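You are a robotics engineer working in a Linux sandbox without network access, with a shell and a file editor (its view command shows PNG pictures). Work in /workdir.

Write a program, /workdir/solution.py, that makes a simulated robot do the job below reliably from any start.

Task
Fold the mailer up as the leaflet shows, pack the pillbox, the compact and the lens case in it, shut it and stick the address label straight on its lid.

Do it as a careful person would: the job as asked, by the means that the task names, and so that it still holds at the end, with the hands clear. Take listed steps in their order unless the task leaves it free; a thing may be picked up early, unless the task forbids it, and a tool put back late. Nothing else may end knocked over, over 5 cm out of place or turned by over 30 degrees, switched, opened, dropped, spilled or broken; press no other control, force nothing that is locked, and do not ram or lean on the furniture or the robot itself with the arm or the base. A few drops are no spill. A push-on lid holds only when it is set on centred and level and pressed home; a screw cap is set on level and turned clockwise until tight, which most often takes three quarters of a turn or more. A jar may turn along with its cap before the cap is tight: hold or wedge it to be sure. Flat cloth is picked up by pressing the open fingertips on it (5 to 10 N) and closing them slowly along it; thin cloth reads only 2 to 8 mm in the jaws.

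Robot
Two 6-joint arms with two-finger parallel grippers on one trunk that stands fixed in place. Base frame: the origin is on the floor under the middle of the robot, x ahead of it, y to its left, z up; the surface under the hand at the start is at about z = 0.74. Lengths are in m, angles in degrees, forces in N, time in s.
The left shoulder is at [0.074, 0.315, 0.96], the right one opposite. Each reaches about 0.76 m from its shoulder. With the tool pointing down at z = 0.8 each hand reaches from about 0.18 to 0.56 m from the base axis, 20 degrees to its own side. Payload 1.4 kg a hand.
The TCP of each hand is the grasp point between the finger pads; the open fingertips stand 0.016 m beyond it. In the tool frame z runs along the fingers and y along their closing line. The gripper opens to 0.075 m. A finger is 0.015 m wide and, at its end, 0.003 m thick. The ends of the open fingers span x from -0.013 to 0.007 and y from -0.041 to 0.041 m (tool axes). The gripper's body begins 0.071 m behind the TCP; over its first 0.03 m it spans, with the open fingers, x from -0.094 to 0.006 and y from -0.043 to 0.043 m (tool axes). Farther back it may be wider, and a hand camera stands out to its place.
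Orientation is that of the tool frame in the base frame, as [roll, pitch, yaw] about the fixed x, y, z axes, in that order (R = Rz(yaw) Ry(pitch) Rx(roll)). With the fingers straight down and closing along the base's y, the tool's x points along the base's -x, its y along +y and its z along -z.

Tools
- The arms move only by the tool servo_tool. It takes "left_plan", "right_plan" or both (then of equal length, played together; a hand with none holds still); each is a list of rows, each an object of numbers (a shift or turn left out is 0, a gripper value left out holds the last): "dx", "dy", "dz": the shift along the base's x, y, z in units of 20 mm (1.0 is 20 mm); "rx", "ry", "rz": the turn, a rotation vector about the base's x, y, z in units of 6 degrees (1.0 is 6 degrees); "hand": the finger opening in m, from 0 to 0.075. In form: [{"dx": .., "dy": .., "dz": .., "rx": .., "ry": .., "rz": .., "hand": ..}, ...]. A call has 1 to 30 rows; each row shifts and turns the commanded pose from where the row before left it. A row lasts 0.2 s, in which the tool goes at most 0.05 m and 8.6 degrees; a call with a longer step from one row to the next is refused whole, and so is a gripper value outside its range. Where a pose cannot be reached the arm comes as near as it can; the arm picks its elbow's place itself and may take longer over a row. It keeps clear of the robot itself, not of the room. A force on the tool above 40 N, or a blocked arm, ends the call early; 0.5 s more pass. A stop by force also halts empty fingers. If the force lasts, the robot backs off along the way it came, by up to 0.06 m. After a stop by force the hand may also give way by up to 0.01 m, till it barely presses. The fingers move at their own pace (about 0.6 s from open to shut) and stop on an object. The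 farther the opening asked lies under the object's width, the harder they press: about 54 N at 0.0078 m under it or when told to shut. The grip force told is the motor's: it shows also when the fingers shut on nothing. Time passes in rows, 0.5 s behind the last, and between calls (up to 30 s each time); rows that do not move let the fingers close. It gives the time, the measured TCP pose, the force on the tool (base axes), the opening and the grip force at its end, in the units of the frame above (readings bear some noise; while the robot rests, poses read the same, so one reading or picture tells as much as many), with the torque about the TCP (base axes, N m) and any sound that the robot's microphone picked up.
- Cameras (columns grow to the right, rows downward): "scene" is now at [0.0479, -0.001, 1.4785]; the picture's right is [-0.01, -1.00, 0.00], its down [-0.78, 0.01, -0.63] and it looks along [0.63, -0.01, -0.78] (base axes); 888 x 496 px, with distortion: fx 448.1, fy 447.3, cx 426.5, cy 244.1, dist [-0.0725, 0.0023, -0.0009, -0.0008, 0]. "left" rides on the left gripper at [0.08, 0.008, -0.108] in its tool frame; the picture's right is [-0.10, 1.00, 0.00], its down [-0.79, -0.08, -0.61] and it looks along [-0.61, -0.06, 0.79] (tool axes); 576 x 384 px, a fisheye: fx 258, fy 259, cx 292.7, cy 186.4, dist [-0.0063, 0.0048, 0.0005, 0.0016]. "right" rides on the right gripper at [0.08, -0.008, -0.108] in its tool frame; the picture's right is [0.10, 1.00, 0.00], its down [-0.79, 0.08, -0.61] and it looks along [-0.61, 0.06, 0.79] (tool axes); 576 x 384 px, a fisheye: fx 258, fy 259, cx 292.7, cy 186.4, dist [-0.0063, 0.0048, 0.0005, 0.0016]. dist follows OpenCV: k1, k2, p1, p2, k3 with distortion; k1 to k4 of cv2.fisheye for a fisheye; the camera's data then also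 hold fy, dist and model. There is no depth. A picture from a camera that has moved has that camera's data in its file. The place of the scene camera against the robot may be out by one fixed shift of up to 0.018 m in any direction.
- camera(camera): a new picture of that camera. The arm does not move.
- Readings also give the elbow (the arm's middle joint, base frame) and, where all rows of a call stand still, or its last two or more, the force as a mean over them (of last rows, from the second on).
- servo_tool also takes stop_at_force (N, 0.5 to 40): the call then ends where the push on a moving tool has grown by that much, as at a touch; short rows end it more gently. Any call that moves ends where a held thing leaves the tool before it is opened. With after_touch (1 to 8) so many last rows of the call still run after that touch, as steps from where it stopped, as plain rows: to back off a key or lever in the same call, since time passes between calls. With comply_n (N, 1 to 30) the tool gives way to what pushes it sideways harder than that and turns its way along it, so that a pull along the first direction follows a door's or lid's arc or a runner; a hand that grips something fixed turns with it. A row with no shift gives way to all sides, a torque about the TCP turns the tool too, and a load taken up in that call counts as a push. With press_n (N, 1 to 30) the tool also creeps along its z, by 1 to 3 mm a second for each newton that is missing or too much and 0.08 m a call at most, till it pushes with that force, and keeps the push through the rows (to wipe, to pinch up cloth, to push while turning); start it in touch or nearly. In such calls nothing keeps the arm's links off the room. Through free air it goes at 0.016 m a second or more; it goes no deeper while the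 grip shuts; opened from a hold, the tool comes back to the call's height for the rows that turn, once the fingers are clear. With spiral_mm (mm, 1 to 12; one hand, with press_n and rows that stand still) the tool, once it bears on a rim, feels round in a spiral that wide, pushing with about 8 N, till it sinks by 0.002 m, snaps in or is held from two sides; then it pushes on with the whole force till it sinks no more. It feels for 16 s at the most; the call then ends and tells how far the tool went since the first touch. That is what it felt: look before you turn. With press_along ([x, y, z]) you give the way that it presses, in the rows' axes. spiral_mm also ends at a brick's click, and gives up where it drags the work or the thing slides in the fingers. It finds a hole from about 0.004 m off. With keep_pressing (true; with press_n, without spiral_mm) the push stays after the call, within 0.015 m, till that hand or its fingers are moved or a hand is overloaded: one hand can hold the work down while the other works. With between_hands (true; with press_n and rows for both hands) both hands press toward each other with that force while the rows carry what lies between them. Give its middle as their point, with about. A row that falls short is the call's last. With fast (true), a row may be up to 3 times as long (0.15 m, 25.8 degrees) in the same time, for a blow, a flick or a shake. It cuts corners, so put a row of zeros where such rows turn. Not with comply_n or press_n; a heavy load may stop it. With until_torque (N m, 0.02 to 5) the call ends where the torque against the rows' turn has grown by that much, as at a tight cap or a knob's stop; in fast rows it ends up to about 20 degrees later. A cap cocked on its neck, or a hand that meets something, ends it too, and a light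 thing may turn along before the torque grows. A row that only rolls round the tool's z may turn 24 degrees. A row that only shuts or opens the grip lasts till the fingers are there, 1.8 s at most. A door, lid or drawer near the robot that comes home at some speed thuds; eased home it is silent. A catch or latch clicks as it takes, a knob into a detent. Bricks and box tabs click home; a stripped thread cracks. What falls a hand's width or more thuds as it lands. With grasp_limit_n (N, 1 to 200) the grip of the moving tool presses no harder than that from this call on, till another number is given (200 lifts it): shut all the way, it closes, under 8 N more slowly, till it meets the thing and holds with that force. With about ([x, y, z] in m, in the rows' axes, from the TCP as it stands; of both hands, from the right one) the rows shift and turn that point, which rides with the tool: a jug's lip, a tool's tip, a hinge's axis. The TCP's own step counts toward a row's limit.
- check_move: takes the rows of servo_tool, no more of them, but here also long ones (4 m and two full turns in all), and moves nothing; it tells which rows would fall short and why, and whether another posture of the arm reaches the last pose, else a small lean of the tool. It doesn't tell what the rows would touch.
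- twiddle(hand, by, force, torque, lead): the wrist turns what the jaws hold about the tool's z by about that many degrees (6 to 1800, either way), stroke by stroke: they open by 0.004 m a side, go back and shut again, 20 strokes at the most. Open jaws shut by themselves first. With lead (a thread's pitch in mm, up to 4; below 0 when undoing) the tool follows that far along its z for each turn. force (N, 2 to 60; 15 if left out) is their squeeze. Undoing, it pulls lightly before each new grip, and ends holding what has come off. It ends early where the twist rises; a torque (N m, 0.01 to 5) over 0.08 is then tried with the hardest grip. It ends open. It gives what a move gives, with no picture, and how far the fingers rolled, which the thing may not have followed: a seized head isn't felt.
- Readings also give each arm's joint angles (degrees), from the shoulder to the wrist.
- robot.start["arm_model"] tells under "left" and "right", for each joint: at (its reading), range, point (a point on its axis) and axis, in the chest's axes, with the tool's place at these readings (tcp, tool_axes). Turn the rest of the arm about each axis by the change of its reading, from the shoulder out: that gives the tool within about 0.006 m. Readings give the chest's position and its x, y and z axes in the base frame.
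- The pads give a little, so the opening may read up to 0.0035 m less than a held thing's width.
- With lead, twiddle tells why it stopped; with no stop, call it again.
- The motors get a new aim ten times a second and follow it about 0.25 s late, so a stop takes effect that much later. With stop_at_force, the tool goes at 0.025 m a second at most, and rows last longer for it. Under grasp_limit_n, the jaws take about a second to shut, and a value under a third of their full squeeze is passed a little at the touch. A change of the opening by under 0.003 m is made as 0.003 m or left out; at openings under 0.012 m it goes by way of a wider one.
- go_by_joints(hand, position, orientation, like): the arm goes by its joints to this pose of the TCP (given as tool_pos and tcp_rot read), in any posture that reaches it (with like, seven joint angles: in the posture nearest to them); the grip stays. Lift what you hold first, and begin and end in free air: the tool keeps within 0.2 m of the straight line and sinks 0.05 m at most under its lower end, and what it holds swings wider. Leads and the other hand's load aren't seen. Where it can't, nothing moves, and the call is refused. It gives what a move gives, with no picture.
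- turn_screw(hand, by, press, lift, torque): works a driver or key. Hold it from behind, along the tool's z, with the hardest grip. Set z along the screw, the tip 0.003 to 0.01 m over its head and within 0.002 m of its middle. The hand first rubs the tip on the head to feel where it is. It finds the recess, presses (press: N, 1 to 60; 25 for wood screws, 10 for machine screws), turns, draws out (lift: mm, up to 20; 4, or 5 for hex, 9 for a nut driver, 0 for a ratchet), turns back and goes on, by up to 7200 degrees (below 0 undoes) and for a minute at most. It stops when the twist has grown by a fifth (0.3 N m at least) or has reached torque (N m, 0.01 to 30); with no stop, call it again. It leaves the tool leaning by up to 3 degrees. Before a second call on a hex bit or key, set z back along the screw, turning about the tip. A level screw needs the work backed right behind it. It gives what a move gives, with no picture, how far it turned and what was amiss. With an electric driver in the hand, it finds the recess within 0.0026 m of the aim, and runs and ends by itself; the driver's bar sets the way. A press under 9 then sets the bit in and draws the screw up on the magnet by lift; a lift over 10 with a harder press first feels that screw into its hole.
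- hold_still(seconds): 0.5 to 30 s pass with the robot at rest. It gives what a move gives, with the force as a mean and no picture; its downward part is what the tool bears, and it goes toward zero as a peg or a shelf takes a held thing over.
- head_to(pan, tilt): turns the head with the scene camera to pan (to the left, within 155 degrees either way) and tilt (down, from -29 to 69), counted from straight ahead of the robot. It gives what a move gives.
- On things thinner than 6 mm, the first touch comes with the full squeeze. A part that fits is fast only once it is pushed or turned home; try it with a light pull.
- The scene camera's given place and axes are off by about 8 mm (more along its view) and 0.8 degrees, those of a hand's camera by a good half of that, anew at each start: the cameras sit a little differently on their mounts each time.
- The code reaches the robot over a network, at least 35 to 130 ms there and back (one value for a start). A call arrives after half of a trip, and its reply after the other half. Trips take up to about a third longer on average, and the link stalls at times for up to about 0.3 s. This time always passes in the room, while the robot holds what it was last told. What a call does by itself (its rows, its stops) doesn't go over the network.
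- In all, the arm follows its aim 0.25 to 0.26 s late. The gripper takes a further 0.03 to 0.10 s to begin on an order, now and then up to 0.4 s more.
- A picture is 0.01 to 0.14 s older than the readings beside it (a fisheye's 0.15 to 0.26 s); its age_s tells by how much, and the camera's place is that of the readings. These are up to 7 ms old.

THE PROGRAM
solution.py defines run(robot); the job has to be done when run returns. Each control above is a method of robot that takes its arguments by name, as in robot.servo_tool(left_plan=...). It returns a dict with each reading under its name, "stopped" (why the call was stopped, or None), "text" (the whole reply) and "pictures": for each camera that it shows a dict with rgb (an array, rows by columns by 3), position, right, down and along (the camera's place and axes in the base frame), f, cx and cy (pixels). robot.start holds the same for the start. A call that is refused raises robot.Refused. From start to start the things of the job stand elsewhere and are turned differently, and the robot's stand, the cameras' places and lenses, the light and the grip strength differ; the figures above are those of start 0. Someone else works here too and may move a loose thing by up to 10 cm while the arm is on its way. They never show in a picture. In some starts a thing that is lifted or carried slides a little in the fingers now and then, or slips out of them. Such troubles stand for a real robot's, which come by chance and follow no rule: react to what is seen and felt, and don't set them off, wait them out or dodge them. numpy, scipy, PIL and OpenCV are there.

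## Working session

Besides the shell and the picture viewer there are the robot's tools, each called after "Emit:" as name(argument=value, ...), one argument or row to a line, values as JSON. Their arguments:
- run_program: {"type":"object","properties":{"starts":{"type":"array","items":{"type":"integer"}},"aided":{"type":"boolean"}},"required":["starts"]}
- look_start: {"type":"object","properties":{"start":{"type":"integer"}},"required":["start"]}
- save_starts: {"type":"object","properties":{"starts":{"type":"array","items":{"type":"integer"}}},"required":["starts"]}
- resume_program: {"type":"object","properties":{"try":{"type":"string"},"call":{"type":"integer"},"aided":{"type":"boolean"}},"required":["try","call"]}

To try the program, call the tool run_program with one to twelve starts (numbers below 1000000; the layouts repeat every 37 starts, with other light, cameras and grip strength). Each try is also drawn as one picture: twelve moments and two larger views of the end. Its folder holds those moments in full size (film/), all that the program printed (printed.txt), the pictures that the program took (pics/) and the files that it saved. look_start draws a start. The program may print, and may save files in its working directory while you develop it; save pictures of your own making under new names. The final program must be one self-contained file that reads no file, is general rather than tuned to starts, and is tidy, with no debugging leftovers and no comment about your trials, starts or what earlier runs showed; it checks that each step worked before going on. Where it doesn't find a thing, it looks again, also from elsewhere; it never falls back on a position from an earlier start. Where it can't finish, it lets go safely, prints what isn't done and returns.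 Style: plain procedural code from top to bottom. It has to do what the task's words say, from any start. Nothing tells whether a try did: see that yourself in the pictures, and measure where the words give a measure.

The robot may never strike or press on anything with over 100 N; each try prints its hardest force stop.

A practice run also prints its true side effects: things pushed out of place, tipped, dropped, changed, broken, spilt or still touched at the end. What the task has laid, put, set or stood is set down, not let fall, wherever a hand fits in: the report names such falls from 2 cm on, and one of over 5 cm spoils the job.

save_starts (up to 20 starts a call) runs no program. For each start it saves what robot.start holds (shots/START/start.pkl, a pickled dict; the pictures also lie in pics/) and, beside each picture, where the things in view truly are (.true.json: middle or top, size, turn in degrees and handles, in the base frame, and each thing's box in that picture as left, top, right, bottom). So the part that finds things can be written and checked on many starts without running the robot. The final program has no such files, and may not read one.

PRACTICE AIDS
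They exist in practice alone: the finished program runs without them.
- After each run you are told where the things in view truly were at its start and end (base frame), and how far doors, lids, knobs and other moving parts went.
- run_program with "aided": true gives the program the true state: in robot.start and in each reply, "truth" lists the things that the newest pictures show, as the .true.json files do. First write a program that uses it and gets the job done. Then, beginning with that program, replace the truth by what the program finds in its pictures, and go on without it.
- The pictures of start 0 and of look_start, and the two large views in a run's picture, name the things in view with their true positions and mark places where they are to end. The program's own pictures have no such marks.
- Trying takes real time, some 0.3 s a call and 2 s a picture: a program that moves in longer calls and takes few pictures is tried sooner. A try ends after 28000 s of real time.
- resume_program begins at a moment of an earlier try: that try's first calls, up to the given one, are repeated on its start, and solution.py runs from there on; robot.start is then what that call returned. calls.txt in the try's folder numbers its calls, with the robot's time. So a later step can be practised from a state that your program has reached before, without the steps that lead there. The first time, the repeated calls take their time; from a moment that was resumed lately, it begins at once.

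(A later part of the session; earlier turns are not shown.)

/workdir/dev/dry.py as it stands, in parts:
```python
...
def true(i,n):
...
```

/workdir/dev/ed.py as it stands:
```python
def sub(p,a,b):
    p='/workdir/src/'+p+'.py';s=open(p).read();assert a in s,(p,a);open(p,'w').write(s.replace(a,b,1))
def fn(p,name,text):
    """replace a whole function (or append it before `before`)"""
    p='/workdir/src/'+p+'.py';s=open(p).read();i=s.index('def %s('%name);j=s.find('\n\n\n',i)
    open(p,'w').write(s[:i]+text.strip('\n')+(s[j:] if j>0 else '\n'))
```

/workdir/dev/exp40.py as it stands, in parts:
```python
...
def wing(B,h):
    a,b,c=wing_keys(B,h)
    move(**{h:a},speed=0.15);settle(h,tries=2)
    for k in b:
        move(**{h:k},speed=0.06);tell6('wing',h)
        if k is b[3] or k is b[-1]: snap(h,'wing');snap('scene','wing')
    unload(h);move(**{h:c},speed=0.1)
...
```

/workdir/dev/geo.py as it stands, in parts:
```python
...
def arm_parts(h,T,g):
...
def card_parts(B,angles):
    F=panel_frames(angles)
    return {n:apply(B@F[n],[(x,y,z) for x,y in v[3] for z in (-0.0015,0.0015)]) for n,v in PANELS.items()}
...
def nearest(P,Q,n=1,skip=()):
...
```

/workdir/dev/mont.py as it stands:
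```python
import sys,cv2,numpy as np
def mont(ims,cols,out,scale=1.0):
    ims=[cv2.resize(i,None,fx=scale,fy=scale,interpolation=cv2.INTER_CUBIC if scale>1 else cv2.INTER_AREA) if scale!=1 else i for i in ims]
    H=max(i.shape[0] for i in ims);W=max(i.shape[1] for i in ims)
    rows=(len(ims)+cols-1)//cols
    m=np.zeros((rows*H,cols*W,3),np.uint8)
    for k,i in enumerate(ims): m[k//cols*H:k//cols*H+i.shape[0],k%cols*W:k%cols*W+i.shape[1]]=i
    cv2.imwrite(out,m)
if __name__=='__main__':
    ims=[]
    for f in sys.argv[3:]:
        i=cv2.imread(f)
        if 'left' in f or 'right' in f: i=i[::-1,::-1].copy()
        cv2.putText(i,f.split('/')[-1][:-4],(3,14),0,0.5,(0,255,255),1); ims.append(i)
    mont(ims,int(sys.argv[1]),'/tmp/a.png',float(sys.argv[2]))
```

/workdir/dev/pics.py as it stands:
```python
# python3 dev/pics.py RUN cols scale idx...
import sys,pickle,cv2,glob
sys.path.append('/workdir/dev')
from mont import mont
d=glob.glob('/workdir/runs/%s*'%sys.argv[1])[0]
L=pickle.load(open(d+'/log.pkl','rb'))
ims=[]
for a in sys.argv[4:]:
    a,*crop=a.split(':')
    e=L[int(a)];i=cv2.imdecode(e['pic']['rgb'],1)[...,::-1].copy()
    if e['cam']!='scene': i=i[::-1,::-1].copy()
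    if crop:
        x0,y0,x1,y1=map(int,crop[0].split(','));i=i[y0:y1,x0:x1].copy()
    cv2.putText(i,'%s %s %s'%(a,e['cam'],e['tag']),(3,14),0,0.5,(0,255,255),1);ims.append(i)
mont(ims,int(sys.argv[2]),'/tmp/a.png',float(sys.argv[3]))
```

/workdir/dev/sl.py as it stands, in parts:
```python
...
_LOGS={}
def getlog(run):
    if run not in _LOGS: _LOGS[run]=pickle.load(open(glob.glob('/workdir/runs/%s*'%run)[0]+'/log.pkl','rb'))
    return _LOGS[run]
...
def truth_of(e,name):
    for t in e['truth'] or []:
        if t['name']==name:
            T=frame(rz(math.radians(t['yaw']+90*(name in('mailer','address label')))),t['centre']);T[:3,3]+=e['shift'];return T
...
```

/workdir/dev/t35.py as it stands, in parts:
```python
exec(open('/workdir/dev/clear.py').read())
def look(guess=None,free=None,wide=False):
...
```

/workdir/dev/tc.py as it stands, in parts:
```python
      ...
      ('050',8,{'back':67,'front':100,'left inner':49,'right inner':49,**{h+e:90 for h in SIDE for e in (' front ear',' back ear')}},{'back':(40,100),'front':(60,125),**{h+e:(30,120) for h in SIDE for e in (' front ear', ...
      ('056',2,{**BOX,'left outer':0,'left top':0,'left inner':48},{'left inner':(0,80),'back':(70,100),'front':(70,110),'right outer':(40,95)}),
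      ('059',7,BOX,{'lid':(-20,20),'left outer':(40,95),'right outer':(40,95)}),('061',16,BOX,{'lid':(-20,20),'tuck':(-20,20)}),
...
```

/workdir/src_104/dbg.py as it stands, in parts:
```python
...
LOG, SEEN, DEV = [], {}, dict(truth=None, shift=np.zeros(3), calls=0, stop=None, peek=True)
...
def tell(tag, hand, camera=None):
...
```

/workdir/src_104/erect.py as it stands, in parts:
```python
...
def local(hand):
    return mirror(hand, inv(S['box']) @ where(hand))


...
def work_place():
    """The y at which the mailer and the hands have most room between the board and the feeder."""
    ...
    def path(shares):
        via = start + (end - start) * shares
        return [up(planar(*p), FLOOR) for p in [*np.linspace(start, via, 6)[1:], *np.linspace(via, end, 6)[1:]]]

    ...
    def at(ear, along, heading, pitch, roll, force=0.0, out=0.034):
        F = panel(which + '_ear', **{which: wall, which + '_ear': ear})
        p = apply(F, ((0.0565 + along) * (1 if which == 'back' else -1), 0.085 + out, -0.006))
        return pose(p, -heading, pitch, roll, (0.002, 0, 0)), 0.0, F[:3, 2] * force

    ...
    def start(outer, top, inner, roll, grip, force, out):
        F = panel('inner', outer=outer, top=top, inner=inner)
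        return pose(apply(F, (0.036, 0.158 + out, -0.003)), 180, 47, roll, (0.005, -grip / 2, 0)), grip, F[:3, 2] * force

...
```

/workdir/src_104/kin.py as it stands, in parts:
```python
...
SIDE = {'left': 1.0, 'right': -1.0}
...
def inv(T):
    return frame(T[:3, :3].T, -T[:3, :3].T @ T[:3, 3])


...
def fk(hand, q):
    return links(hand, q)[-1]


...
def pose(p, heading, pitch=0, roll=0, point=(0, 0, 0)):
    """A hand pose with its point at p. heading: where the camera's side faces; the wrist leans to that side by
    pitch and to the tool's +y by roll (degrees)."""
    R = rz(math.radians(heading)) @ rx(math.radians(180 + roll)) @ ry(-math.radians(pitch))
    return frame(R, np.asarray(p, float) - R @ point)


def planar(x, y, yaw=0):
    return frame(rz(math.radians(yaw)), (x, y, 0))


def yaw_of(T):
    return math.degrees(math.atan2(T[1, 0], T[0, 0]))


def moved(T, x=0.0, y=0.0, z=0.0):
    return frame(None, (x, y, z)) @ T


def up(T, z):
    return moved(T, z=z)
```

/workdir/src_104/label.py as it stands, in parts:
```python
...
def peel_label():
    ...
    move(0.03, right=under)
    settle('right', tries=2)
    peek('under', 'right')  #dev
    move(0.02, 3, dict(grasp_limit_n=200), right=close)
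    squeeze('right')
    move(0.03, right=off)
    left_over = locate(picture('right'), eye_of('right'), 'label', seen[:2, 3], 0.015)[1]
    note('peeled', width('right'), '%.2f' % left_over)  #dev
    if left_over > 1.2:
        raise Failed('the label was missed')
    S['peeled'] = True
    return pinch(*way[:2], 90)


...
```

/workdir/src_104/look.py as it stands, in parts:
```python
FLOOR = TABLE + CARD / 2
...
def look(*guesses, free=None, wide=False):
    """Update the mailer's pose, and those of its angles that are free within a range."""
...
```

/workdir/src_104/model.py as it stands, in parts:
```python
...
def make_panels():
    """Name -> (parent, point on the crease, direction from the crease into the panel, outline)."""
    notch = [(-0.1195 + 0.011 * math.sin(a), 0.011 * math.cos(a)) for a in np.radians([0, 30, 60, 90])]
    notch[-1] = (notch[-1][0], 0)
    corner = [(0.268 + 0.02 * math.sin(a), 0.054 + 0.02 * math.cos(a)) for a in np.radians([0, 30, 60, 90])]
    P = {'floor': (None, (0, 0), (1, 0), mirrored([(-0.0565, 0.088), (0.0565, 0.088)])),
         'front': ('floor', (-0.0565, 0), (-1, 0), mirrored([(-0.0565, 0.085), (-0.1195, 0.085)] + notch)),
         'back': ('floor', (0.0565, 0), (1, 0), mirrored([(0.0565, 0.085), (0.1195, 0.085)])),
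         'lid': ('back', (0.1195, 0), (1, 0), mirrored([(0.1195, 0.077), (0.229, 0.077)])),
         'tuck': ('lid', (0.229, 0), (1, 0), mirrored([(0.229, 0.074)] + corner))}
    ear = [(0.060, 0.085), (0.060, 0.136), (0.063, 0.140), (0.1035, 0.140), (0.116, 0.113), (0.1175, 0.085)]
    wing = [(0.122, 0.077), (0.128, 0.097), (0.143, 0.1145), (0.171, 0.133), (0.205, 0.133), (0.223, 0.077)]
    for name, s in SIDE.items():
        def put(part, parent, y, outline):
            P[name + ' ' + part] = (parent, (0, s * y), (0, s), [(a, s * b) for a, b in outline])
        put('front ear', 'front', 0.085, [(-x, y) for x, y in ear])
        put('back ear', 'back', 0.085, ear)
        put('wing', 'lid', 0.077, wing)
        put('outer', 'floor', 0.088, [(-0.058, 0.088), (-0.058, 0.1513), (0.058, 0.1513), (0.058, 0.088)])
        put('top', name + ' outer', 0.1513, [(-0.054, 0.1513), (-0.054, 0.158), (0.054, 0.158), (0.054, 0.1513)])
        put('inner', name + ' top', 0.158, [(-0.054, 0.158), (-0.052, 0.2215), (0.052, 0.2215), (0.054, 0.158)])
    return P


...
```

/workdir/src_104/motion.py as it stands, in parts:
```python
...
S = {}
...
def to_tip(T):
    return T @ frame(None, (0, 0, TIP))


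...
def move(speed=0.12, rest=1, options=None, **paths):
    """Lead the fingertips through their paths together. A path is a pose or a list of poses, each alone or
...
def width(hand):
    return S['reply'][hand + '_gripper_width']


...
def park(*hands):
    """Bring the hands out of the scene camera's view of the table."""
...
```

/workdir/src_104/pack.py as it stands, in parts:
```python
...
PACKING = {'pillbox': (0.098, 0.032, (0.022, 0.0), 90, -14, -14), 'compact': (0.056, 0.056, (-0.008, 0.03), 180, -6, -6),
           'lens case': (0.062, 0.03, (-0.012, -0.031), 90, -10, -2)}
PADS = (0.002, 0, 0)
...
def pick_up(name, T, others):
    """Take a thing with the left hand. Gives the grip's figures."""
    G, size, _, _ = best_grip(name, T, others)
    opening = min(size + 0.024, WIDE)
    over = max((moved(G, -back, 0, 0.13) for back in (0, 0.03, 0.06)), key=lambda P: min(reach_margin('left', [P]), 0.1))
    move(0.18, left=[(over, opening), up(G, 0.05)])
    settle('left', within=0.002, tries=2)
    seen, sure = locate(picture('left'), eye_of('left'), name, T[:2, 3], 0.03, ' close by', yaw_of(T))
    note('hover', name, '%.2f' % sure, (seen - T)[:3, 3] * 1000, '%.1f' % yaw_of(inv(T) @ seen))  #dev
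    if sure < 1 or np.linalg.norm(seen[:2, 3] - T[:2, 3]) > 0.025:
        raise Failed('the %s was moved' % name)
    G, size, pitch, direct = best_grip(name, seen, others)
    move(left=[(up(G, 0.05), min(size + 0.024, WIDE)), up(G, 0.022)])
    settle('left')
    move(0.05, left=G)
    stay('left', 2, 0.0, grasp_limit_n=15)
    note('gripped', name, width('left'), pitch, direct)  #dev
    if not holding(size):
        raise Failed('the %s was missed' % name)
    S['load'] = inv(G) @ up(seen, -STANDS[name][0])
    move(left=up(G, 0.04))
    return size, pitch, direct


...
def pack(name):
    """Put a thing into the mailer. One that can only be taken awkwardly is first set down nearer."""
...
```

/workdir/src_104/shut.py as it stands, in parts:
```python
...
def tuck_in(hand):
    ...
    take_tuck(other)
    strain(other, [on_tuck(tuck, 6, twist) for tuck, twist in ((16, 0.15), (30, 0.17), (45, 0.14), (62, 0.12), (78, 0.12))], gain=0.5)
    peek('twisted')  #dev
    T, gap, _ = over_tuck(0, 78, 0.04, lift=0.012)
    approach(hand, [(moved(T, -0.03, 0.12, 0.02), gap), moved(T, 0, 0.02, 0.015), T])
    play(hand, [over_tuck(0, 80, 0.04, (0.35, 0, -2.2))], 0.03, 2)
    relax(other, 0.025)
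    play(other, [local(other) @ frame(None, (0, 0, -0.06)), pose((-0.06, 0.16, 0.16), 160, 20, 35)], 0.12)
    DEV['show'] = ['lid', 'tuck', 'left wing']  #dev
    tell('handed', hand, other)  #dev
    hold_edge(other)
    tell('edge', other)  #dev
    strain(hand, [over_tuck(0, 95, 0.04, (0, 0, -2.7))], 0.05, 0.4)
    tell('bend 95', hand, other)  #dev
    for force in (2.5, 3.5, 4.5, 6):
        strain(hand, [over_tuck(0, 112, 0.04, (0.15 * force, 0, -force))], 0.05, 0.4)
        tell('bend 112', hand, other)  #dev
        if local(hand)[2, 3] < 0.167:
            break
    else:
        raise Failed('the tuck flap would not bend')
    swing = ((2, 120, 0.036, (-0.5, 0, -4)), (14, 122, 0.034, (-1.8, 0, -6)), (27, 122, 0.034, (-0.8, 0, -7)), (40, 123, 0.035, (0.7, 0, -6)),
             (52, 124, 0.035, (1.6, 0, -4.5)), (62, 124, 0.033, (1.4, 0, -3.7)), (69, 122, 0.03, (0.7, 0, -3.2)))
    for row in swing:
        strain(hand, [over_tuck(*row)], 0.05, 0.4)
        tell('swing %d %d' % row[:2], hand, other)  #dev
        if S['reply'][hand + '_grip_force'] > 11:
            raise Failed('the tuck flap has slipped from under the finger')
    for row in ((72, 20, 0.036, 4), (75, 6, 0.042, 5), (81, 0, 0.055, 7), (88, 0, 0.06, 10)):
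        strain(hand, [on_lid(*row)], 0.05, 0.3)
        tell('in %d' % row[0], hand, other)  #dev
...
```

```bash
cd /workdir && grep -h "hover label\|peeled" runs/104*/log.txt runs/098*/log.txt runs/091*/log.txt | awk '/hover/{h=$4} /peeled/{printf "%s/%s(%s) ", h,$4,$3}'; echo; sed -n '/===== shutting/,/===== sticking/p' runs/104_start150/log.txt | cut -c1-160; python3 dev/pics.py 104_start150 3 0.72 164 165 166 170 172 169:560,100,888,400
```

```text
2.08/0.77(0.0003) 2.01/0.72(0.0003) 1.65/0.60(0.0003) 1.91/0.31(0.0004) 1.76/0.69(0.0004) 1.87/0.66(0.0003) 1.90/0.62(0.0004) 2.21/1.39(0.0002) 1.41/1.65(0.0) 1.50/1.67(0.0) 1.54/1.66(0.0) 1.50/1.66(0.0) 1.81/0.80(0.0003) 2.29/0.52(0.0002) 2.44/0.56(0.0003) 2.07/0.68(0.0003) 2.07/0.49(0.0003) 1.84/0.43(0.0003) 1.94/0.79(0.0004) 1.59/0.77(0.0004) 2.06/0.00(0.0004) 1.64/0.40(0.0003) 1.81/0.82(0.0003) 1.89/0.63(0.0006) 2.02/0.48(0.0003) 1.54/0.05(0.0003) 1.78/0.81(0.0004) 1.65/0.78(0.0003) 2.06/0.72(0.0003) 1.95/0.78(0.0003) 1.96/0.77(0.0002) 1.88/0.47(0.0003) 1.87/0.19(0.0003) 
693/1202 ===== shutting the lid 12:38:51
703/1218 clamped the tuck flap 0.0021 54.3
705/1219 look 141 q 0.42 err [-0.2 -1.8] 0
711/1229   pic 142 scene twisted | tuck=77 box 430 13 -1 tilt 3
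721/1248   pic 143 left  | box 437 13 -1 tilt 0
721/1248 >> 143 handed right at [ 46.  -14.6 189.3] off [-0.7 -0.6  5.3] rot [ 0.2 -0.2 -0.1] Fz 3.8 g 0.0591 0.1 [6.5, 64.3, 94.3]
727/1255 >> 144 edge left at [-1.9 88.3 56. ] off [-3.9  1.4 -5.4] rot [ 0.5  0.3 -0.3] Fz 16.3 g 0.0108 4.8 [6.4, 63.4, 94.3]
729/1257 >> 145 bend 95 right at [ 41.5 -14.3 181.4] off [-3.1 -0.2  7.9] rot [ 0.1  0.4 -0.2] Fz 5.7 g 0.0561 0.4 [7.0, 73.8, 94.3]
731/1258 >> 146 bend 112 right at [ 41.1 -14.7 170.2] off [-2.8 -0.6  8.2] rot [ 0.3  0.1 -0.2] Fz 5.9 g 0.0507 0.4 [6.0, 91.6, 94.3]
733/1259 >> 147 bend 112 right at [ 40.7 -14.6 169.3] off [-3.2 -0.5  7.3] rot [ 0.2  0.2 -0.1] Fz 5.5 g 0.0507 0.5 [6.0, 92.2, 94.3]
735/1260 >> 148 bend 112 right at [ 41.5 -15.4 168.7] off [-2.4 -1.4  6.7] rot [ 0.2  0.1 -0.3] Fz 6.6 g 0.0507 0.8 [6.0, 93.1, 94.3]
737/1262 >> 149 bend 112 right at [ 42.2 -15.5 166.8] off [-1.8 -1.4  4.9] rot [-0.  -0.1 -0.3] Fz 6.6 g 0.0507 0.5 [5.8, 95.3, 94.3]
739/1263 >> 150 swing 2 120 right at [ 35.8 -13.7 158.2] off [-2.3  0.4  0.5] rot [-0.3  0.5  0.2] Fz 5.4 g 0.0338 0.3 [7.8, 111.8, 94.3]
741/1264 >> 151 swing 14 122 right at [ 18.8 -14.3 144. ] off [-2.5 -0.2 -4.9] rot [-0.4  0.6  0.6] Fz 5.8 g 0.0342 2.9 [18.5, 117.2, 94.3]
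743/1266 >> 152 swing 27 122 right at [  6.4 -14.2 133.5] off [ 0.9 -0.2 -1.8] rot [-0.1 -0.3  0.5] Fz 6.7 g 0.0343 2.8 [29.7, 116.5, 94.3]
745/1268 >> 153 swing 40 123 right at [-13.4 -15.8 114.3] off [-6.9 -1.8 -4.3] rot [-0.6  1.6  0.5] Fz 5.0 g 0.0342 3.2 [50.2, 106.2, 94.3]
747/1270 >> 154 swing 52 124 right at [-22.1 -15.7  98.1] off [-5.8 -1.6 -6. ] rot [-0.4  1.5  0.2] Fz 2.5 g 0.0343 2.7 [62.3, 106.0, 94.3]
748/1272 SAID stopped in row 5 (right hand): the held thing left the tool; the commanded pose is now the measured one
751/1274 >> 155 swing 62 124 right at [-27.6 -16.4  86. ] off [-4.1 -2.3 -6.4] rot [-0.5  1.5 -0.2] Fz 0.1 g 0.0339 0.9 [71.2, 102.8, 94.2]
753/1275 >> 156 swing 69 122 right at [-31.4 -16.   77.1] off [-2.2 -1.9 -7.4] rot [-0.3  1.1 -0. ] Fz 8.6 g 0.0338 0.1 [76.6, 100.4, 94.2]
755/1278 >> 157 in 72 right at [-29.4 -15.9  79.8] off [ 5.3 -1.9 -5.3] rot [-0.7 -1.1 -0.2] Fz 2.5 g 0.0342 0.9 [76.8, 100.1, 94.2]
757/1280 >> 158 in 75 right at [-29.1 -18.1  78.8] off [10.  -4.1 -6.6] rot [-1.1 -2.1 -0.6] Fz 1.8 g 0.0403 0.3 [79.2, 98.6, 94.2]
759/1282 >> 159 in 81 right at [-36.2 -18.8  70.7] off [11.1 -4.7 -9. ] rot [-1.4 -2.8 -0.6] Fz 2.1 g 0.0555 0.8 [86.0, 93.5, 94.2]
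761/1283 >> 160 in 88 right at [-41.6 -20.   62.9] off [ 9.3 -6.  -7.4] rot [-1.7 -1.5 -0.5] Fz 9.6 g 0.0605 0.1 [91.5, 88.1, 94.2]
768/1306 >> 161 eased right at [-46.5 -13.4 155.3] off [4.5 0.7 7.7] rot [ 0.5 -1.3 -0.4] Fz -5.4 g 0.0605 0.2 [91.5, 88.1, None]
770/1310 look 162 q 0.53 0.53 err [-2.7 -1.8] 1 lid=88() tuck=91()
771/1316 ===== sticking the label on 12:41:58
```

View /tmp/a.png

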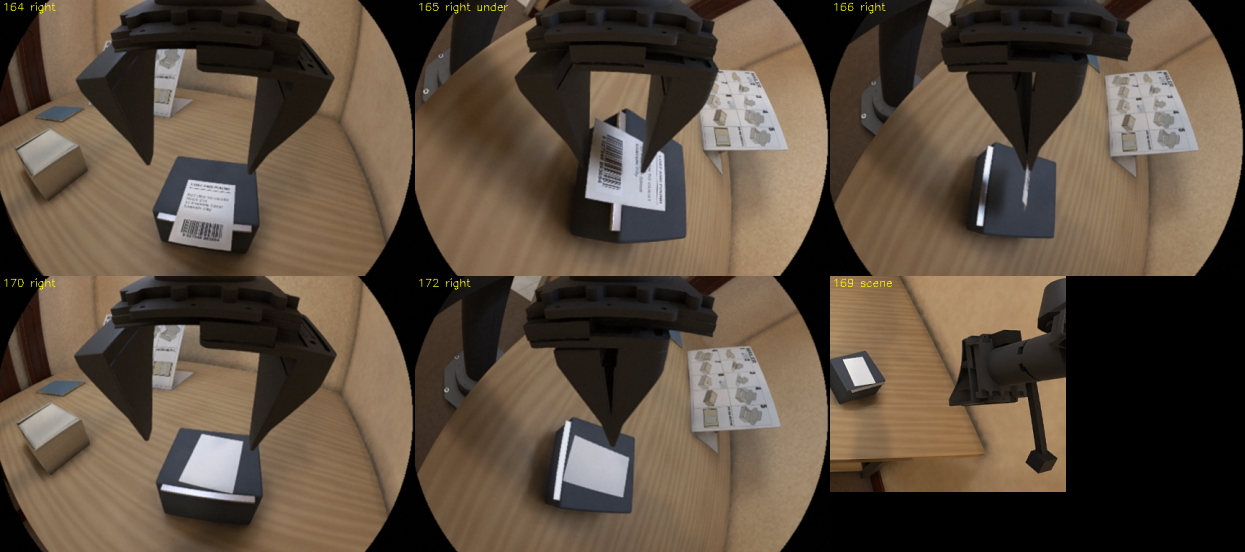

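```bash
cd /workdir && cat > dev/t40.py <<'E'
exec(open('/workdir/dev/sl.py').read())
import re
for d in sorted(sum([glob.glob('/workdir/runs/%s*'%p) for p in sys.argv[1:]],[])):
    run=os.path.basename(d);L=getlog(run);log=open(d+'/log.txt').read()
    out=[]
    for k,e in enumerate(L):
        if e['tag'] in('twisted','handed','edge','swing 27 122','swing 27 120'):
            G=truth_of(e,'mailer')
            if G is not None: out.append('%s %+.0f'%(e['tag'][:4],(inv(e['S']['box'])@G)[0,3]*1000))
    sw=[]
    for tag in ('handed','swing 2 ','swing 27','swing 40','swing 52','swing 62','swing 69'):
        m=re.search(r'%s.*right at.*\[([-\d.]+), ([-\d.]+),[^\[]*\]\n'%tag,log)
        if m: sw.append('%.0f/%.0f'%(float(m.group(1)),float(m.group(2))))
    m=re.findall(r'eased right.*\[([-\d.]+), ([-\d.]+),[^\[]*\]\n',log)
    print(run,*out,'|',*sw,'| end',m[-1][0] if m else '')
    _LOGS.clear()
E
python3 dev/t40.py 104 100 102 103
```

```text
100_start140 twis -2 hand -2 edge -2 swin -2 | 2/77 5/122 24/129 33/131 46/132 58/132 68/130 | end 
102_start142 twis -1 hand -1 edge -1 swin -1 | 2/76 3/112 22/125 34/129 48/130 58/129 67/128 | end 
103_start141 twis -0 hand +1 edge +1 swin +1 | 3/76 6/125 22/125 34/129 48/131 59/132 72/129 | end 91.5
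104_start111 twis -0 hand -0 edge -0 swin -0 | 1/78 6/126 21/133 30/133 44/134 61/133 72/131 | end 89.9
104_start114 twis -2 hand -2 edge -2 swin -2 | 1/77 5/126 19/130 29/133 42/134 54/134 70/131 | end 89.7
104_start115 twis +1 hand +2 edge +2 swin +2 | 2/78 5/127 21/128 33/132 46/133 57/133 73/129 | end 90.1
104_start116 twis +1 hand +1 edge +1 swin +1 | 1/78 6/120 22/127 33/131 47/132 57/132 68/130 | end 91.1
104_start117 twis +1 hand +1 edge +1 swin +1 | 4/74 4/118 23/129 33/132 47/133 60/132 72/129 | end 90.9
104_start122 twis -3 hand -3 edge -3 swin -3 | 6/58 4/131 18/136 28/138 41/138 52/138 72/134 | end 86.3
104_start149 twis +3 hand +4 edge +4 swin +4 | 3/77 5/124 24/124 36/128 48/129 58/129 69/126 | end 91.5
104_start150 twis +1 hand +8 edge +8 swin +8 | 6/64 8/112 30/116 50/106 62/106 71/103 77/100 | end 91.5
104_start155 twis +6 hand +6 edge +6 swin +6 | 4/76 8/117 23/127 33/130 48/132 58/132 67/130 | end 90.0
104_start156 twis -0 hand -0 edge -0 swin -0 | 3/76 5/115 24/129 34/132 46/132 56/132 67/130 | end 90.5
104_start157 twis -3 hand -3 edge -3 swin -3 | 2/76 6/126 21/125 32/130 45/131 56/130 73/127 | end 91.5
104_start158 twis +1 hand +1 edge +1 swin +1 | 3/76 6/126 22/131 32/133 46/134 59/134 75/131 | end 91.2
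```

```bash
cd /workdir && for s in 117 156 149; do sed -n '/===== packing the pillbox/,/===== packing the lens/p' runs/104_start$s/log.txt | grep -v " look \|spot board\|empty\| held " | cut -c1-120; done; sed -n '/===== packing the lens/,/===== fold/p' runs/104_start114/log.txt | grep -v " look \|spot board\|empty\| held " | cut -c1-120
```

```text
469/812 ===== packing the pillbox 12:25:31
473/813 spot pillbox 1.32 [467. 540. 768.] -14 err [5.9 3.8] 0
473/813 spot compact 3.67 [446. 461. 767.] 0 err [2.9 1.8] 14
473/813 spot lens case 2.18 [427. 385. 767.] 168 err [2.9 3.8] 2
476/820 hover pillbox 1.96 [0. 1. 0.] -0.5
483/830 gripped pillbox 0.0317 26 True
488/841 SAID the left forearm leant on something, up to 5 N
502/863   pic 88 scene  | box 426 69 0 tilt 0
503/863 packed pillbox 3.32 [32.   0.4] 89
504/866 ===== packing the compact 12:26:53
508/867 spot compact 3.67 [446. 461. 767.] 0 err [2.9 1.8] 14
508/867 spot lens case 2.24 [427. 384. 767.] 164 err [2.9 2.8] -2
510/872 hover compact 1.72 [12. 38.  0.] 0.0
510/872 TROUBLE the compact was moved
511/872   pic 94 scene trouble |
528/889 spot compact 3.78 [470. 515. 767.] 0 err [3.9 1.8] 13
528/889 spot lens case 2.24 [427. 384. 767.] 164 err [2.9 2.8] -2
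530/894 hover compact 2.98 [3. 4. 0.] 0.0
537/904 gripped compact 0.0549 26 True
553/930 packed compact 2.73 [ 2.7 32. ] 1
554/932 ===== packing the lens case 12:28:41
459/820 ===== packing the pillbox 12:27:14
463/821 spot pillbox 1.40 [625. 471. 768.] 15 err [ 7.8 -0.1] -2
463/821 spot compact 3.11 [645. 392. 767.] 0 err [ 5.8 -2.1] -16
463/821 spot lens case 2.12 [668. 315. 767.] -166 err [ 6.8 -2.1] -2
467/830 hover pillbox 1.93 [0. 0. 0.] 0.5
474/840 gripped pillbox 0.0316 26 True
490/869 SAID the left forearm leant on something, up to 8 N
493/874   pic 87 scene  | box 433 55 -1 tilt 0
494/874 packed pillbox 3.25 [30.   1.3] 89
495/877 ===== packing the compact 12:29:00
499/878 spot compact 3.13 [645. 392. 767.] 0 err [ 5.8 -2.1] -16
499/878 spot lens case 2.12 [668. 315. 767.] -166 err [ 6.8 -2.1] -2
503/886 hover compact 1.34 [-31.  38.   0.] 0.0
503/886 TROUBLE the compact was moved
504/886   pic 93 scene trouble |
521/904 spot compact 3.14 [617. 439. 767.] 0 err [ 5.8 -1.1] -16
521/904 spot lens case 2.12 [668. 315. 767.] -166 err [ 6.8 -2.1] -2
525/913 hover compact 2.78 [-2.  3.  0.] 0.0
532/924 gripped compact 0.0548 26 True
550/954 put back [18.   4.3] -2.500000000000001
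557/966 clamped the front wall 0.0026 50.9
564/976   pic 102 scene  | box 416 52 1 tilt 0
565/976 packed compact 2.61 [ 1.9 32. ] 0
566/979 ===== packing the lens case 12:31:54
496/874 ===== packing the pillbox 12:28:25
500/875 spot pillbox 1.56 [573. 264. 768.] -82 err [-4.7  1.9] -0
500/875 spot compact 3.21 [492. 252. 767.] 0 err [-5.7  0.9] 82
500/875 spot lens case 2.25 [413. 239. 767.] 100 err [-5.7 -0.1] 2
504/886 hover pillbox 1.90 [-2.  8.  0.] 0.5
511/896 gripped pillbox 0.0317 26 True
530/930   pic 101 scene  | box 408 -63 -4 tilt 0
531/930 packed pillbox 3.18 [ 35.7 -10.8] 88
532/933 ===== packing the compact 12:30:16
536/934 spot compact 3.20 [492. 252. 767.] 0 err [-5.7  0.9] 82
536/934 spot lens case 2.25 [413. 239. 767.] 100 err [-5.7 -0.1] 2
540/941 hover compact 3.38 [38. 28.  0.] 0.0
540/941 TROUBLE the compact was moved
541/941   pic 107 scene trouble |
558/959 spot compact 3.22 [536. 277. 767.] 0 err [-5.7  1.9] 82
558/959 spot lens case 2.25 [413. 239. 767.] 100 err [-5.7 -0.1] 2
560/965 hover compact 2.72 [-3.  4.  0.] 0.0
566/974 gripped compact 0.0551 26 True
583/1001 packed compact 1.85 [-4.  31.8] 4
584/1004 ===== packing the lens case 12:32:12
537/922 ===== packing the lens case 12:29:43
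541/923 spot lens case 2.13 [604. 306. 767.] -104 err [ 6.8 -1.5] -2
545/932 hover lens case 2.40 [-4.  1.  0.] -0.0
552/943 gripped lens case 0.0 26 True
552/943 TROUBLE the lens case was missed
553/943   pic 102 scene trouble |
570/962 spot lens case 2.15 [613. 305. 767.] -112 err [ 7.8 -2.5] -5
574/971 hover lens case 2.09 [-8. -1.  0.] 4.0
580/979 gripped lens case 0.0295 32 True
583/985   pic 108 scene  | box 410 29 8 tilt 0
597/1007 put back [-9.8  5.7] 6.850000000000004
604/1020 clamped the front wall 0.0025 49.5
611/1030   pic 111 scene  | box 421 23 2 tilt 0
612/1030 packed lens case 3.14 [-11.3 -29.9] 92
613/1033 ===== folding the left wing in 12:33:00
```

```bash
cd /workdir && cat dev/reach.py | head -30; cat dev/dry.py
```

```text
__name__='x'
exec(open('/workdir/dev/dry.py').read())
def run_steps(x,y,yaw,first='lifting the right side',skip=('packing',)):
    start(0);ROWS.clear()
    S.update(box=up(planar(x,y,yaw),FLOOR),angles={'back':62,'front':90},place=(x,y))
    for n in ('board','label',*PACKING): WORLD[n]=true(0,n)
    park('left','right');on=False;fail={}
    for name,step,_ in job():
        on|=name==first
        if not on or name.startswith(skip): continue
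        STEP[0]=name
        try: step()
        except Failed as e:
            fail[name]=-1
            if 'ears' in name: S['angles'].update({name.split()[2]+' '+w+' ear':88 for w in ('back','front')})
            for h in SIDE: S[h]['want']=tip_ik(h,pose((0.3,0.4*SIDE[h],1.03),180,25))[0]
    return {**margins(),**fail}
if len(sys.argv)>1 and sys.argv[1]=='map':
  for x in (0.37,0.39,0.41,0.43,0.45,0.47):
    W={}
    for y in (-0.07,0,0.07):
        for yaw in (-6,6):
            for k,v in run_steps(x,y,yaw).items(): W[k]=min(W.get(k,9),v)
    if x==0.37: print([k for k in W])
    print(x,['%.2f'%v for v in W.values()])
def detail(x,y,yaw,first='lifting the right side',skip=('packing',)):
    """worst row per step, without failing"""
    global tip_ik
    real=tip_ik
    tip_ik=lambda h,T:(real(h,T)[0],max(real(h,T)[1],0) if inspect.stack()[1].function=='move' else real(h,T)[1])
# dev only: dry run on the layouts with an ideal robot
exec(open('/workdir/dev/sl.py').read())
import inspect
ROWS=[];STEP=[''];NOTES=[]
def note(*a):
    if a[0] in ('REACH','front hand','work place','pinch','turning place'): NOTES.append(a)
def peek(*a): pass
def tell(*a): pass
DEV={}
def set_reply():
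    r=dict(S['reply'])
    for h in SIDE:
        T=fk(h,S[h]['want']);r[h+'_tool_pos']=T[:3,3];r[h+'_tcp_rot']=Rot.from_matrix(T[:3,:3]).as_euler('xyz',degrees=True)
    S['reply']=r
def send(rows,again=True,**o):
    n=len(next(iter(rows.values())))
    for k in range(n):
        for h,p in rows.items(): S[h]['want'],S[h]['grip'],S[h]['push']=p[k]
        ROWS.append((STEP[0],{h:(S[h]['want'],S[h]['grip']) for h in SIDE},tuple(rows),S['box'].copy(),dict(S['angles'])))
    set_reply();return True
def joints(h): return S[h]['want']
def settle(*a,**k): pass
def wait(s): pass
def width(h): return {'pry':0.06,'set_aside':0.03,'narrow':0.0100,'fold_second_side':0.009}.get(inspect.stack()[1].function,0.003)
def clamp(h,w): stay(h,3,0.0)
def squeeze(h): stay(h,3,0.0)
def match(*a): return np.eye(4),1
def holding(s): return True
def passable(*a): return True
def miss(*a): return ''
def picture(c): return None
def has_moved(): return False
def look(*guess,free=None,wide=False):
    A=S['angles'];g=dict(guess[0] if guess else {})
    for k,v in g.items(): A[k]=45 if v==28 and 'inner' in k else 33 if v==28 else v
def true(i,n):
    L=LAY[i]
    if n=='board':
        a,b=(np.array(L[k]['centre']) for k in ('pillbox','lens case'))
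        if 'lost property board' in L: return frame(rz(np.radians(L['pillbox']['yaw'])),L['lost property board']['centre'])
        return frame(rz(np.radians(L['pillbox']['yaw'])),(a+b)/2)
    if n=='label': t=L['address label'];return frame(rz(np.radians((t['yaw']+180)%180-90)),t['centre'])
    if n not in L:
        T=true(i,'pillbox');T[:2,3]=(T[:2,3]+true(i,'lens case')[:2,3])/2;return T
    t=L[n];return up(frame(rz(np.radians(t['yaw'])),t['centre']),0.009)
WORLD={}
def spot(hand,*names):
    for n in names: S[n]=WORLD[n]
def locate(pic,C,name,mid,reach,*a): return WORLD[name],2.0*(reach!=0.015)
LAID=[0]
def label_on_lid():
    LAID[0]+=1
    return None if LAID[0]==1 else planar(0.002,LABEL_Y)
def find(pic,C,name,*a): return WORLD[name],2.0
_let_go=let_go;_pick=pick_up;HELD=[None]
def pick_up(name,*a): HELD[0]=name;return _pick(name,*a)
def let_go(size):
    if S['load'] is None: return _let_go(size)
    T=wanted('left')@S['load'];WORLD[HELD[0]]=up(planar(*T[:2,3],yaw_of(T)),T[2,3]+STANDS[HELD[0]][0]);_let_go(size)
def dry(i):
    start(i);ROWS.clear();NOTES.clear();LAID[0]=0
    t=LAY[i]['mailer'];S.update(box=up(planar(*t['centre'][:2],(t['yaw']+180)%180-90),FLOOR),angles={},scene=np.eye(4))
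    for n in ('board','label',*PACKING): WORLD[n]=true(i,n)
    out=[]
    def bear():
        park('left','right');v=[len(survey(h,S['box'])) for h in SIDE];out.append(v)
    for name,step,_ in job():
        STEP[0]=name
        try: (bear if name=='finding the blank' else step)()
        except Failed as e: out.append('%s: %s'%(name,e));break
    return out
def margins():
    M={}
    for name,hands,moving,B,A in ROWS:
        for h in moving:
            q=hands[h][0];m=min(np.min(q-Q_LOW),np.min(Q_HIGH-q),q[2]-0.24-0.2)
            M[name]=min(M.get(name,9),m)
    return M
if __name__=='__main__':
    for i in map(int,sys.argv[1:]) if sys.argv[1:] else range(37):
        out=dry(i);print(i,'yaw %.0f'%((LAY[i]['mailer']['yaw']+180)%180-90),out,[n[1:] for n in NOTES],{k[:14]:round(float(v),2) for k,v in margins().items() if v<0.03},len(ROWS)//5,'s')
```

```bash
cd /workdir && cat > dev/t41.py <<'E'
# clearance of the left arm to the erected mailer while packing, on the layouts
import sys;ARGS=sys.argv[1:];sys.argv=sys.argv[:1]
exec(open('/workdir/dev/clear.py').read())
UP={'back':90,'front':90,'lid':0,'tuck':0}
for s in SIDE: UP.update({s+' '+k:90 for k in ('outer','top','inner','front ear','back ear')})
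def pack_rows(i):
    start(i);ROWS.clear()
    for n in ('board','label',*PACKING): WORLD[n]=S[n]=true(i,n)
    y=work_place();S.update(box=up(planar(0.42,y),FLOOR),angles=dict(UP),place=(0.42,y),scene=np.eye(4))
    park('left','right')
    for n in PACKING:
        STEP[0]=n
        try: pack(n)
        except Failed as e: print(i,n,e)
    return y
def report(i):
    y=pack_rows(i);C={n:v for n,v in card_parts(S['box'],UP).items() if n in('lid','tuck','left wing','left outer','front')}
    W={}
    for k,(name,hands,moving,B,A) in enumerate(ROWS):
        T=to_tip(fk('left',hands['left'][0]));p=(inv(B)@T)[:3,3]
        inside=abs(p[1])<0.1
        if name not in PACKING or p[1]>0.36 or k%(3 if inside else 2): continue
        P=arm_parts('left',T,hands['left'][1])[0]
        a=nearest(P,C,skip=[f'f{s}{k}' for s in '+-' for k in range(5)] if inside else ())[0]
        key=(name[:4],'in' if inside else 'out')
        if a[0]<W.get(key,(99,))[0]: W[key]=(*a,(p*1000).round().astype(int).tolist(),round(yaw_of(T)%360))
    return '%d y=%.3f '%(i,y)+' '.join('%s %s: %.0f %s/%s %s h%d;'%(*k,*v) for k,v in W.items() if v[0]<(12 if k[1]=='out' else 4))
if __name__!='y':
    from multiprocessing import Pool
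    for i in map(int,ARGS) if ARGS else range(37): print(report(i),flush=True)
E
time timeout 570 python3 dev/t41.py
```

```text
0 y=0.020 pill in: 0 m5/tuck [22, -2, 27] h83; lens in: 0 m5/tuck [-12, -33, 27] h87;
1 y=-0.070 pill in: 0 m5/tuck [22, -2, 27] h83; lens in: 0 m5/tuck [-12, -33, 27] h87;
2 y=0.005 pill in: 0 m5/tuck [22, -2, 46] h83; lens in: 0 m5/tuck [-12, -33, 30] h87;
3 y=0.020 pill in: 0 m5/tuck [22, -2, 27] h83; lens out: 9 cam/left wing [142, 277, 54] h242; lens in: 0 m5/tuck [-12, -33, 30] h87;
4 y=-0.070 pill in: 0 m5/tuck [22, -2, 27] h83; lens in: 0 m5/tuck [-12, -33, 27] h87;
5 y=-0.050 pill in: 0 m5/tuck [22, -2, 27] h83; lens in: 0 m5/tuck [-12, -33, 27] h87;
6 y=0.070 pill in: 0 m5/tuck [22, -2, 27] h83; lens in: 0 m5/tuck [-12, -33, 42] h86;
7 y=0.000 pill out: 11 rail/left wing [45, 189, 52] h170; pill in: 0 m5/tuck [22, -2, 42] h83; lens in: 0 m5/tuck [-12, -33, 27] h87;
8 y=0.055 pill in: 0 m5/tuck [22, -2, 42] h83; lens in: 0 m5/tuck [-12, -33, 30] h87;
9 y=-0.040 pill in: 0 m5/tuck [22, -2, 27] h83; lens in: 0 m5/tuck [-12, -33, 21] h88;
10 y=-0.025 pill in: 0 m5/tuck [22, -2, 27] h83; lens in: 0 m5/tuck [-12, -33, 21] h88;
11 y=0.000 pill in: 0 m5/tuck [22, -2, 27] h83; lens in: 0 m5/tuck [-12, -33, 27] h87;
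12 y=-0.020 pill in: 0 m5/tuck [22, -2, 27] h83; lens in: 0 m5/tuck [-12, -33, 27] h87;
13 y=0.065 pill in: 0 m5/tuck [22, -2, 27] h83; lens in: 0 m5/tuck [-12, -33, 42] h86;
14 y=0.015 pill in: 0 m5/tuck [22, -2, 27] h83; lens in: 0 m5/tuck [-12, -33, 21] h88;
15 y=0.000 pill in: 0 m5/tuck [22, -2, 42] h83; lens in: 0 m5/tuck [-12, -33, 27] h87;
16 y=-0.040 pill in: 0 m5/tuck [22, -2, 42] h83; lens in: 0 m5/tuck [-12, -33, 27] h87;
17 y=0.000 pill in: 0 m5/tuck [22, -2, 42] h83; lens in: 0 m5/tuck [-12, -33, 27] h87;
18 y=0.000 pill in: 0 m5/tuck [22, -2, 27] h83; lens in: 0 m5/tuck [-12, -33, 27] h87;
19 y=-0.070 pill in: 0 m5/tuck [22, -2, 42] h83; lens in: 0 m5/tuck [-12, -33, 21] h88;
20 y=-0.065 pill in: 0 m5/tuck [22, -2, 27] h83; lens out: 0 cam/left wing [172, 218, 64] h209; lens in: 0 m5/tuck [-12, -33, 27] h87;
21 y=0.000 pill out: 0 cam/left wing [145, 231, 53] h220; pill in: 0 m5/tuck [22, -2, 46] h83; lens in: 0 m5/tuck [-12, -33, 27] h87;
22 y=-0.020 pill in: 0 m5/tuck [22, -2, 42] h83; lens in: 0 m5/tuck [-12, -33, 21] h88;
23 y=0.000 pill in: 0 m5/tuck [22, -2, 42] h83; lens in: 0 m5/tuck [-12, -33, 27] h87;
24 y=-0.070 pill in: 0 m5/tuck [22, -2, 27] h83; lens in: 0 m5/tuck [-12, -33, 27] h87;
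25 y=-0.070 pill in: 0 m5/tuck [22, -2, 27] h83; lens in: 0 m5/tuck [-12, -33, 27] h87;
26 y=0.055 pill in: 0 m5/tuck [22, -2, 27] h83; lens in: 0 m5/tuck [-12, -33, 27] h87;
27 y=0.015 pill in: 0 m5/tuck [22, -2, 27] h83; lens in: 0 m5/tuck [-12, -33, 27] h87;
28 y=0.025 pill in: 0 m5/tuck [22, -2, 27] h83; lens in: 0 m5/tuck [-12, -33, 27] h87;
29 y=0.030 pill in: 0 m5/tuck [22, -2, 27] h83; lens in: 0 m5/tuck [-12, -33, 42] h86;
30 y=0.000 pill in: 0 m5/tuck [22, -2, 31] h83; lens in: 0 m5/tuck [-12, -33, 21] h88;
31 y=0.045 pill in: 0 m5/tuck [22, -2, 42] h83; lens in: 0 m5/tuck [-12, -33, 27] h87;
32 y=-0.045 pill in: 0 m5/tuck [22, -2, 27] h83; lens in: 0 m5/tuck [-12, -33, 27] h87;
33 y=0.060 pill in: 0 m5/tuck [22, -2, 27] h83; lens in: 0 m5/tuck [-12, -33, 27] h87;
34 y=0.000 pill in: 0 m5/tuck [22, -2, 27] h83; lens in: 0 m5/tuck [-12, -33, 23] h88;
35 y=0.005 pill in: 0 m5/tuck [22, -2, 27] h83; lens in: 0 m5/tuck [-12, -33, 27] h87;
36 y=0.000 pill in: 0 m5/tuck [22, -2, 42] h83; lens in: 0 m5/tuck [-12, -33, 21] h88;
real	0m34.674s
user	0m34.184s
sys	0m0.109s
```

```bash
cd /workdir && python3 - <<'E'
exec(open('/workdir/dev/ed.py').read())
sub('pack',"""    move(left=up(G, 0.04))
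    return size, pitch, direct""","""    x, y, _ = local('left')[:3, 3]
    move(0.1, left=[up(G, 0.04), S['box'] @ pose((0.6 * x, max(y, 0.18 + 0.4 * x), 0.052), 160, pitch, 0, PADS)])
    return size, pitch, direct""")
sub('pack','''"""Take a thing with the left hand. Gives the grip's figures."""''','''"""Take a thing with the left hand, and turn the hand away from the lid's wing. Gives the grip's figures."""''')
sub('label',"""    if left_over > 1.2:""","""    if width('right') < 0.00015 and left_over > 0.75 * sure:""")
sub('shut',"""    DEV['show'] = ['lid', 'tuck', 'left wing']  #dev
    tell('handed', hand, other)  #dev
""","""    DEV['show'] = ['lid', 'tuck', 'left wing']  #dev
    tell('handed', hand, other)  #dev
    with contextlib.suppress(Failed):
        look({'lid': 3, 'tuck': 74}, free={'lid': (-3, 10), 'tuck': (50, 85)})
""")
sub('shut',"""(14, 122, 0.034, (-1.8, 0, -6)), (27, 122, 0.034, (-0.8, 0, -7)), (40, 123, 0.035, (0.7, 0, -6)),
             (52, 124, 0.035, (1.6, 0, -4.5)), (62, 124, 0.033, (1.4, 0, -3.7)), (69, 122, 0.03, (0.7, 0, -3.2)))""","""(14, 120, 0.034, (-1.8, 0, -6)), (27, 120, 0.034, (-0.8, 0, -7)), (40, 121, 0.035, (0.7, 0, -6)),
             (52, 122, 0.035, (1.6, 0, -4.5)), (62, 122, 0.033, (1.4, 0, -3.7)), (69, 120, 0.03, (0.7, 0, -3.2)))""")
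E
sed -i "s/if v\[0\]<(12 if k\[1\]=='out' else 4)/if v[0]<(22 if k[1]=='out' else -1)/" dev/t41.py && python3 dev/t41.py | grep ";"; cat > dev/t42.py <<'E'
import sys;sys.argv=sys.argv[:1]
exec(open('/workdir/dev/clear.py').read())
UP={'back':90,'front':90,'lid':0,'tuck':0}
for s in SIDE: UP.update({s+' '+k:90 for k in ('outer','top','inner','front ear','back ear')})
start(0)
def depth(B,T,g):
    P=arm_parts('left',B@T,g)[0];out=[]
    for part in ('m5','j4','l4','fore','j5','motor','rail'):
        for d in range(-10,60,2):
            C={n:v for n,v in card_parts(moved(B,d/1000),UP).items() if n in('lid','tuck','left wing')}
            if nearest({part:P[part]},C)[0][0]>0: break
        if d>-4: out.append('%s %d'%(part,d))
    C={n:v for n,v in card_parts(B,UP).items() if n in('front','left inner','right inner','back')}
    return ' '.join(out)+' | %s'%(nearest(P,C)[0],)
for y in (-0.07,0,0.07):
    B=up(planar(0.42,y),FLOOR)
    for name,p,g,r0 in (('pill',(0.022,0,0.0065),0.038,-14),('lens',(-0.012,-0.031,0.0065),0.036,-2)):
        for h,pitch,r in ((90,26,r0),(100,26,r0),(90,26,r0-5),(90,20,r0)):
            print(y,name,h,pitch,r,depth(B,pose(p,h,pitch,r,PADS),g))
E
python3 dev/t42.py
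```

```text
0 y=0.020 pill out: 19 rail/tuck [-10, 101, 88] h126;
3 y=0.020 pill out: 19 rail/tuck [-10, 101, 88] h126;
4 y=-0.070 pill out: 19 rail/tuck [-10, 101, 88] h126;
5 y=-0.050 pill out: 19 rail/tuck [-10, 101, 88] h126;
6 y=0.070 pill out: 19 rail/tuck [-10, 101, 88] h126;
7 y=0.000 pill out: 19 rail/tuck [-10, 101, 88] h126;
11 y=0.000 pill out: 19 rail/tuck [-10, 101, 88] h126;
14 y=0.015 pill out: 19 rail/tuck [-10, 101, 88] h126;
15 y=0.000 pill out: 19 rail/tuck [-10, 101, 88] h126;
16 y=-0.040 pill out: 19 rail/tuck [-10, 101, 88] h126;
17 y=0.000 pill out: 19 rail/tuck [-10, 101, 88] h126;
18 y=0.000 pill out: 19 rail/tuck [-10, 101, 88] h126;
19 y=-0.070 pill out: 19 rail/tuck [-10, 101, 88] h126;
20 y=-0.065 pill out: 19 rail/tuck [-10, 101, 88] h126; lens out: 0 cam/left wing [172, 218, 64] h209;
21 y=0.000 pill out: 9 cam/left wing [171, 249, 54] h215;
22 y=-0.020 pill out: 19 rail/tuck [-10, 101, 88] h126;
24 y=-0.070 pill out: 19 rail/tuck [-10, 101, 88] h126;
29 y=0.030 pill out: 19 rail/tuck [-10, 101, 88] h126;
31 y=0.045 pill out: 19 rail/tuck [-10, 101, 88] h126;
32 y=-0.045 pill out: 19 rail/tuck [-10, 101, 88] h126;
33 y=0.060 pill out: 19 rail/tuck [-10, 101, 88] h126;
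34 y=0.000 pill out: 19 rail/tuck [-10, 101, 88] h126;
35 y=0.005 pill out: 19 rail/tuck [-10, 101, 88] h126;
-0.07 pill 90 26 -14 m5 16 rail -2 | (5.9, 'f+3', 'back')
-0.07 pill 100 26 -14 m5 8 rail -2 | (9.0, 'rail', 'front')
-0.07 pill 90 26 -19 m5 -2 | (6.9, 'rail', 'front')
-0.07 pill 90 20 -14 m5 14 | (7.4, 'f+2', 'back')
-0.07 lens 90 26 -2 m5 16 | (0.0, 'f-2', 'front')
-0.07 lens 100 26 -2 m5 10 | (0.0, 'f-2', 'front')
-0.07 lens 90 26 -7 m5 0 | (0.0, 'f-2', 'front')
-0.07 lens 90 20 -2 m5 16 | (0.0, 'f-2', 'front')
0 pill 90 26 -14 m5 20 rail -2 | (5.9, 'f+3', 'back')
0 pill 100 26 -14 m5 14 rail -2 | (9.0, 'rail', 'front')
0 pill 90 26 -19 m5 4 | (6.9, 'rail', 'front')
0 pill 90 20 -14 m5 18 | (7.4, 'f+2', 'back')
0 lens 90 26 -2 m5 22 | (0.0, 'f-2', 'front')
0 lens 100 26 -2 m5 14 | (0.0, 'f-2', 'front')
0 lens 90 26 -7 m5 6 | (0.0, 'f-2', 'front')
0 lens 90 20 -2 m5 20 | (0.0, 'f-2', 'front')
0.07 pill 90 26 -14 m5 24 rail -2 | (5.9, 'f+3', 'back')
0.07 pill 100 26 -14 m5 18 rail -2 | (9.0, 'rail', 'front')
0.07 pill 90 26 -19 m5 8 | (6.9, 'rail', 'front')
0.07 pill 90 20 -14 m5 24 | (7.4, 'f+2', 'back')
0.07 lens 90 26 -2 m5 28 | (0.0, 'f-2', 'front')
0.07 lens 100 26 -2 m5 20 | (0.0, 'f-2', 'front')
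0.07 lens 90 26 -7 m5 10 | (0.0, 'f-2', 'front')
0.07 lens 90 20 -2 m5 24 | (0.0, 'f-2', 'front')
```

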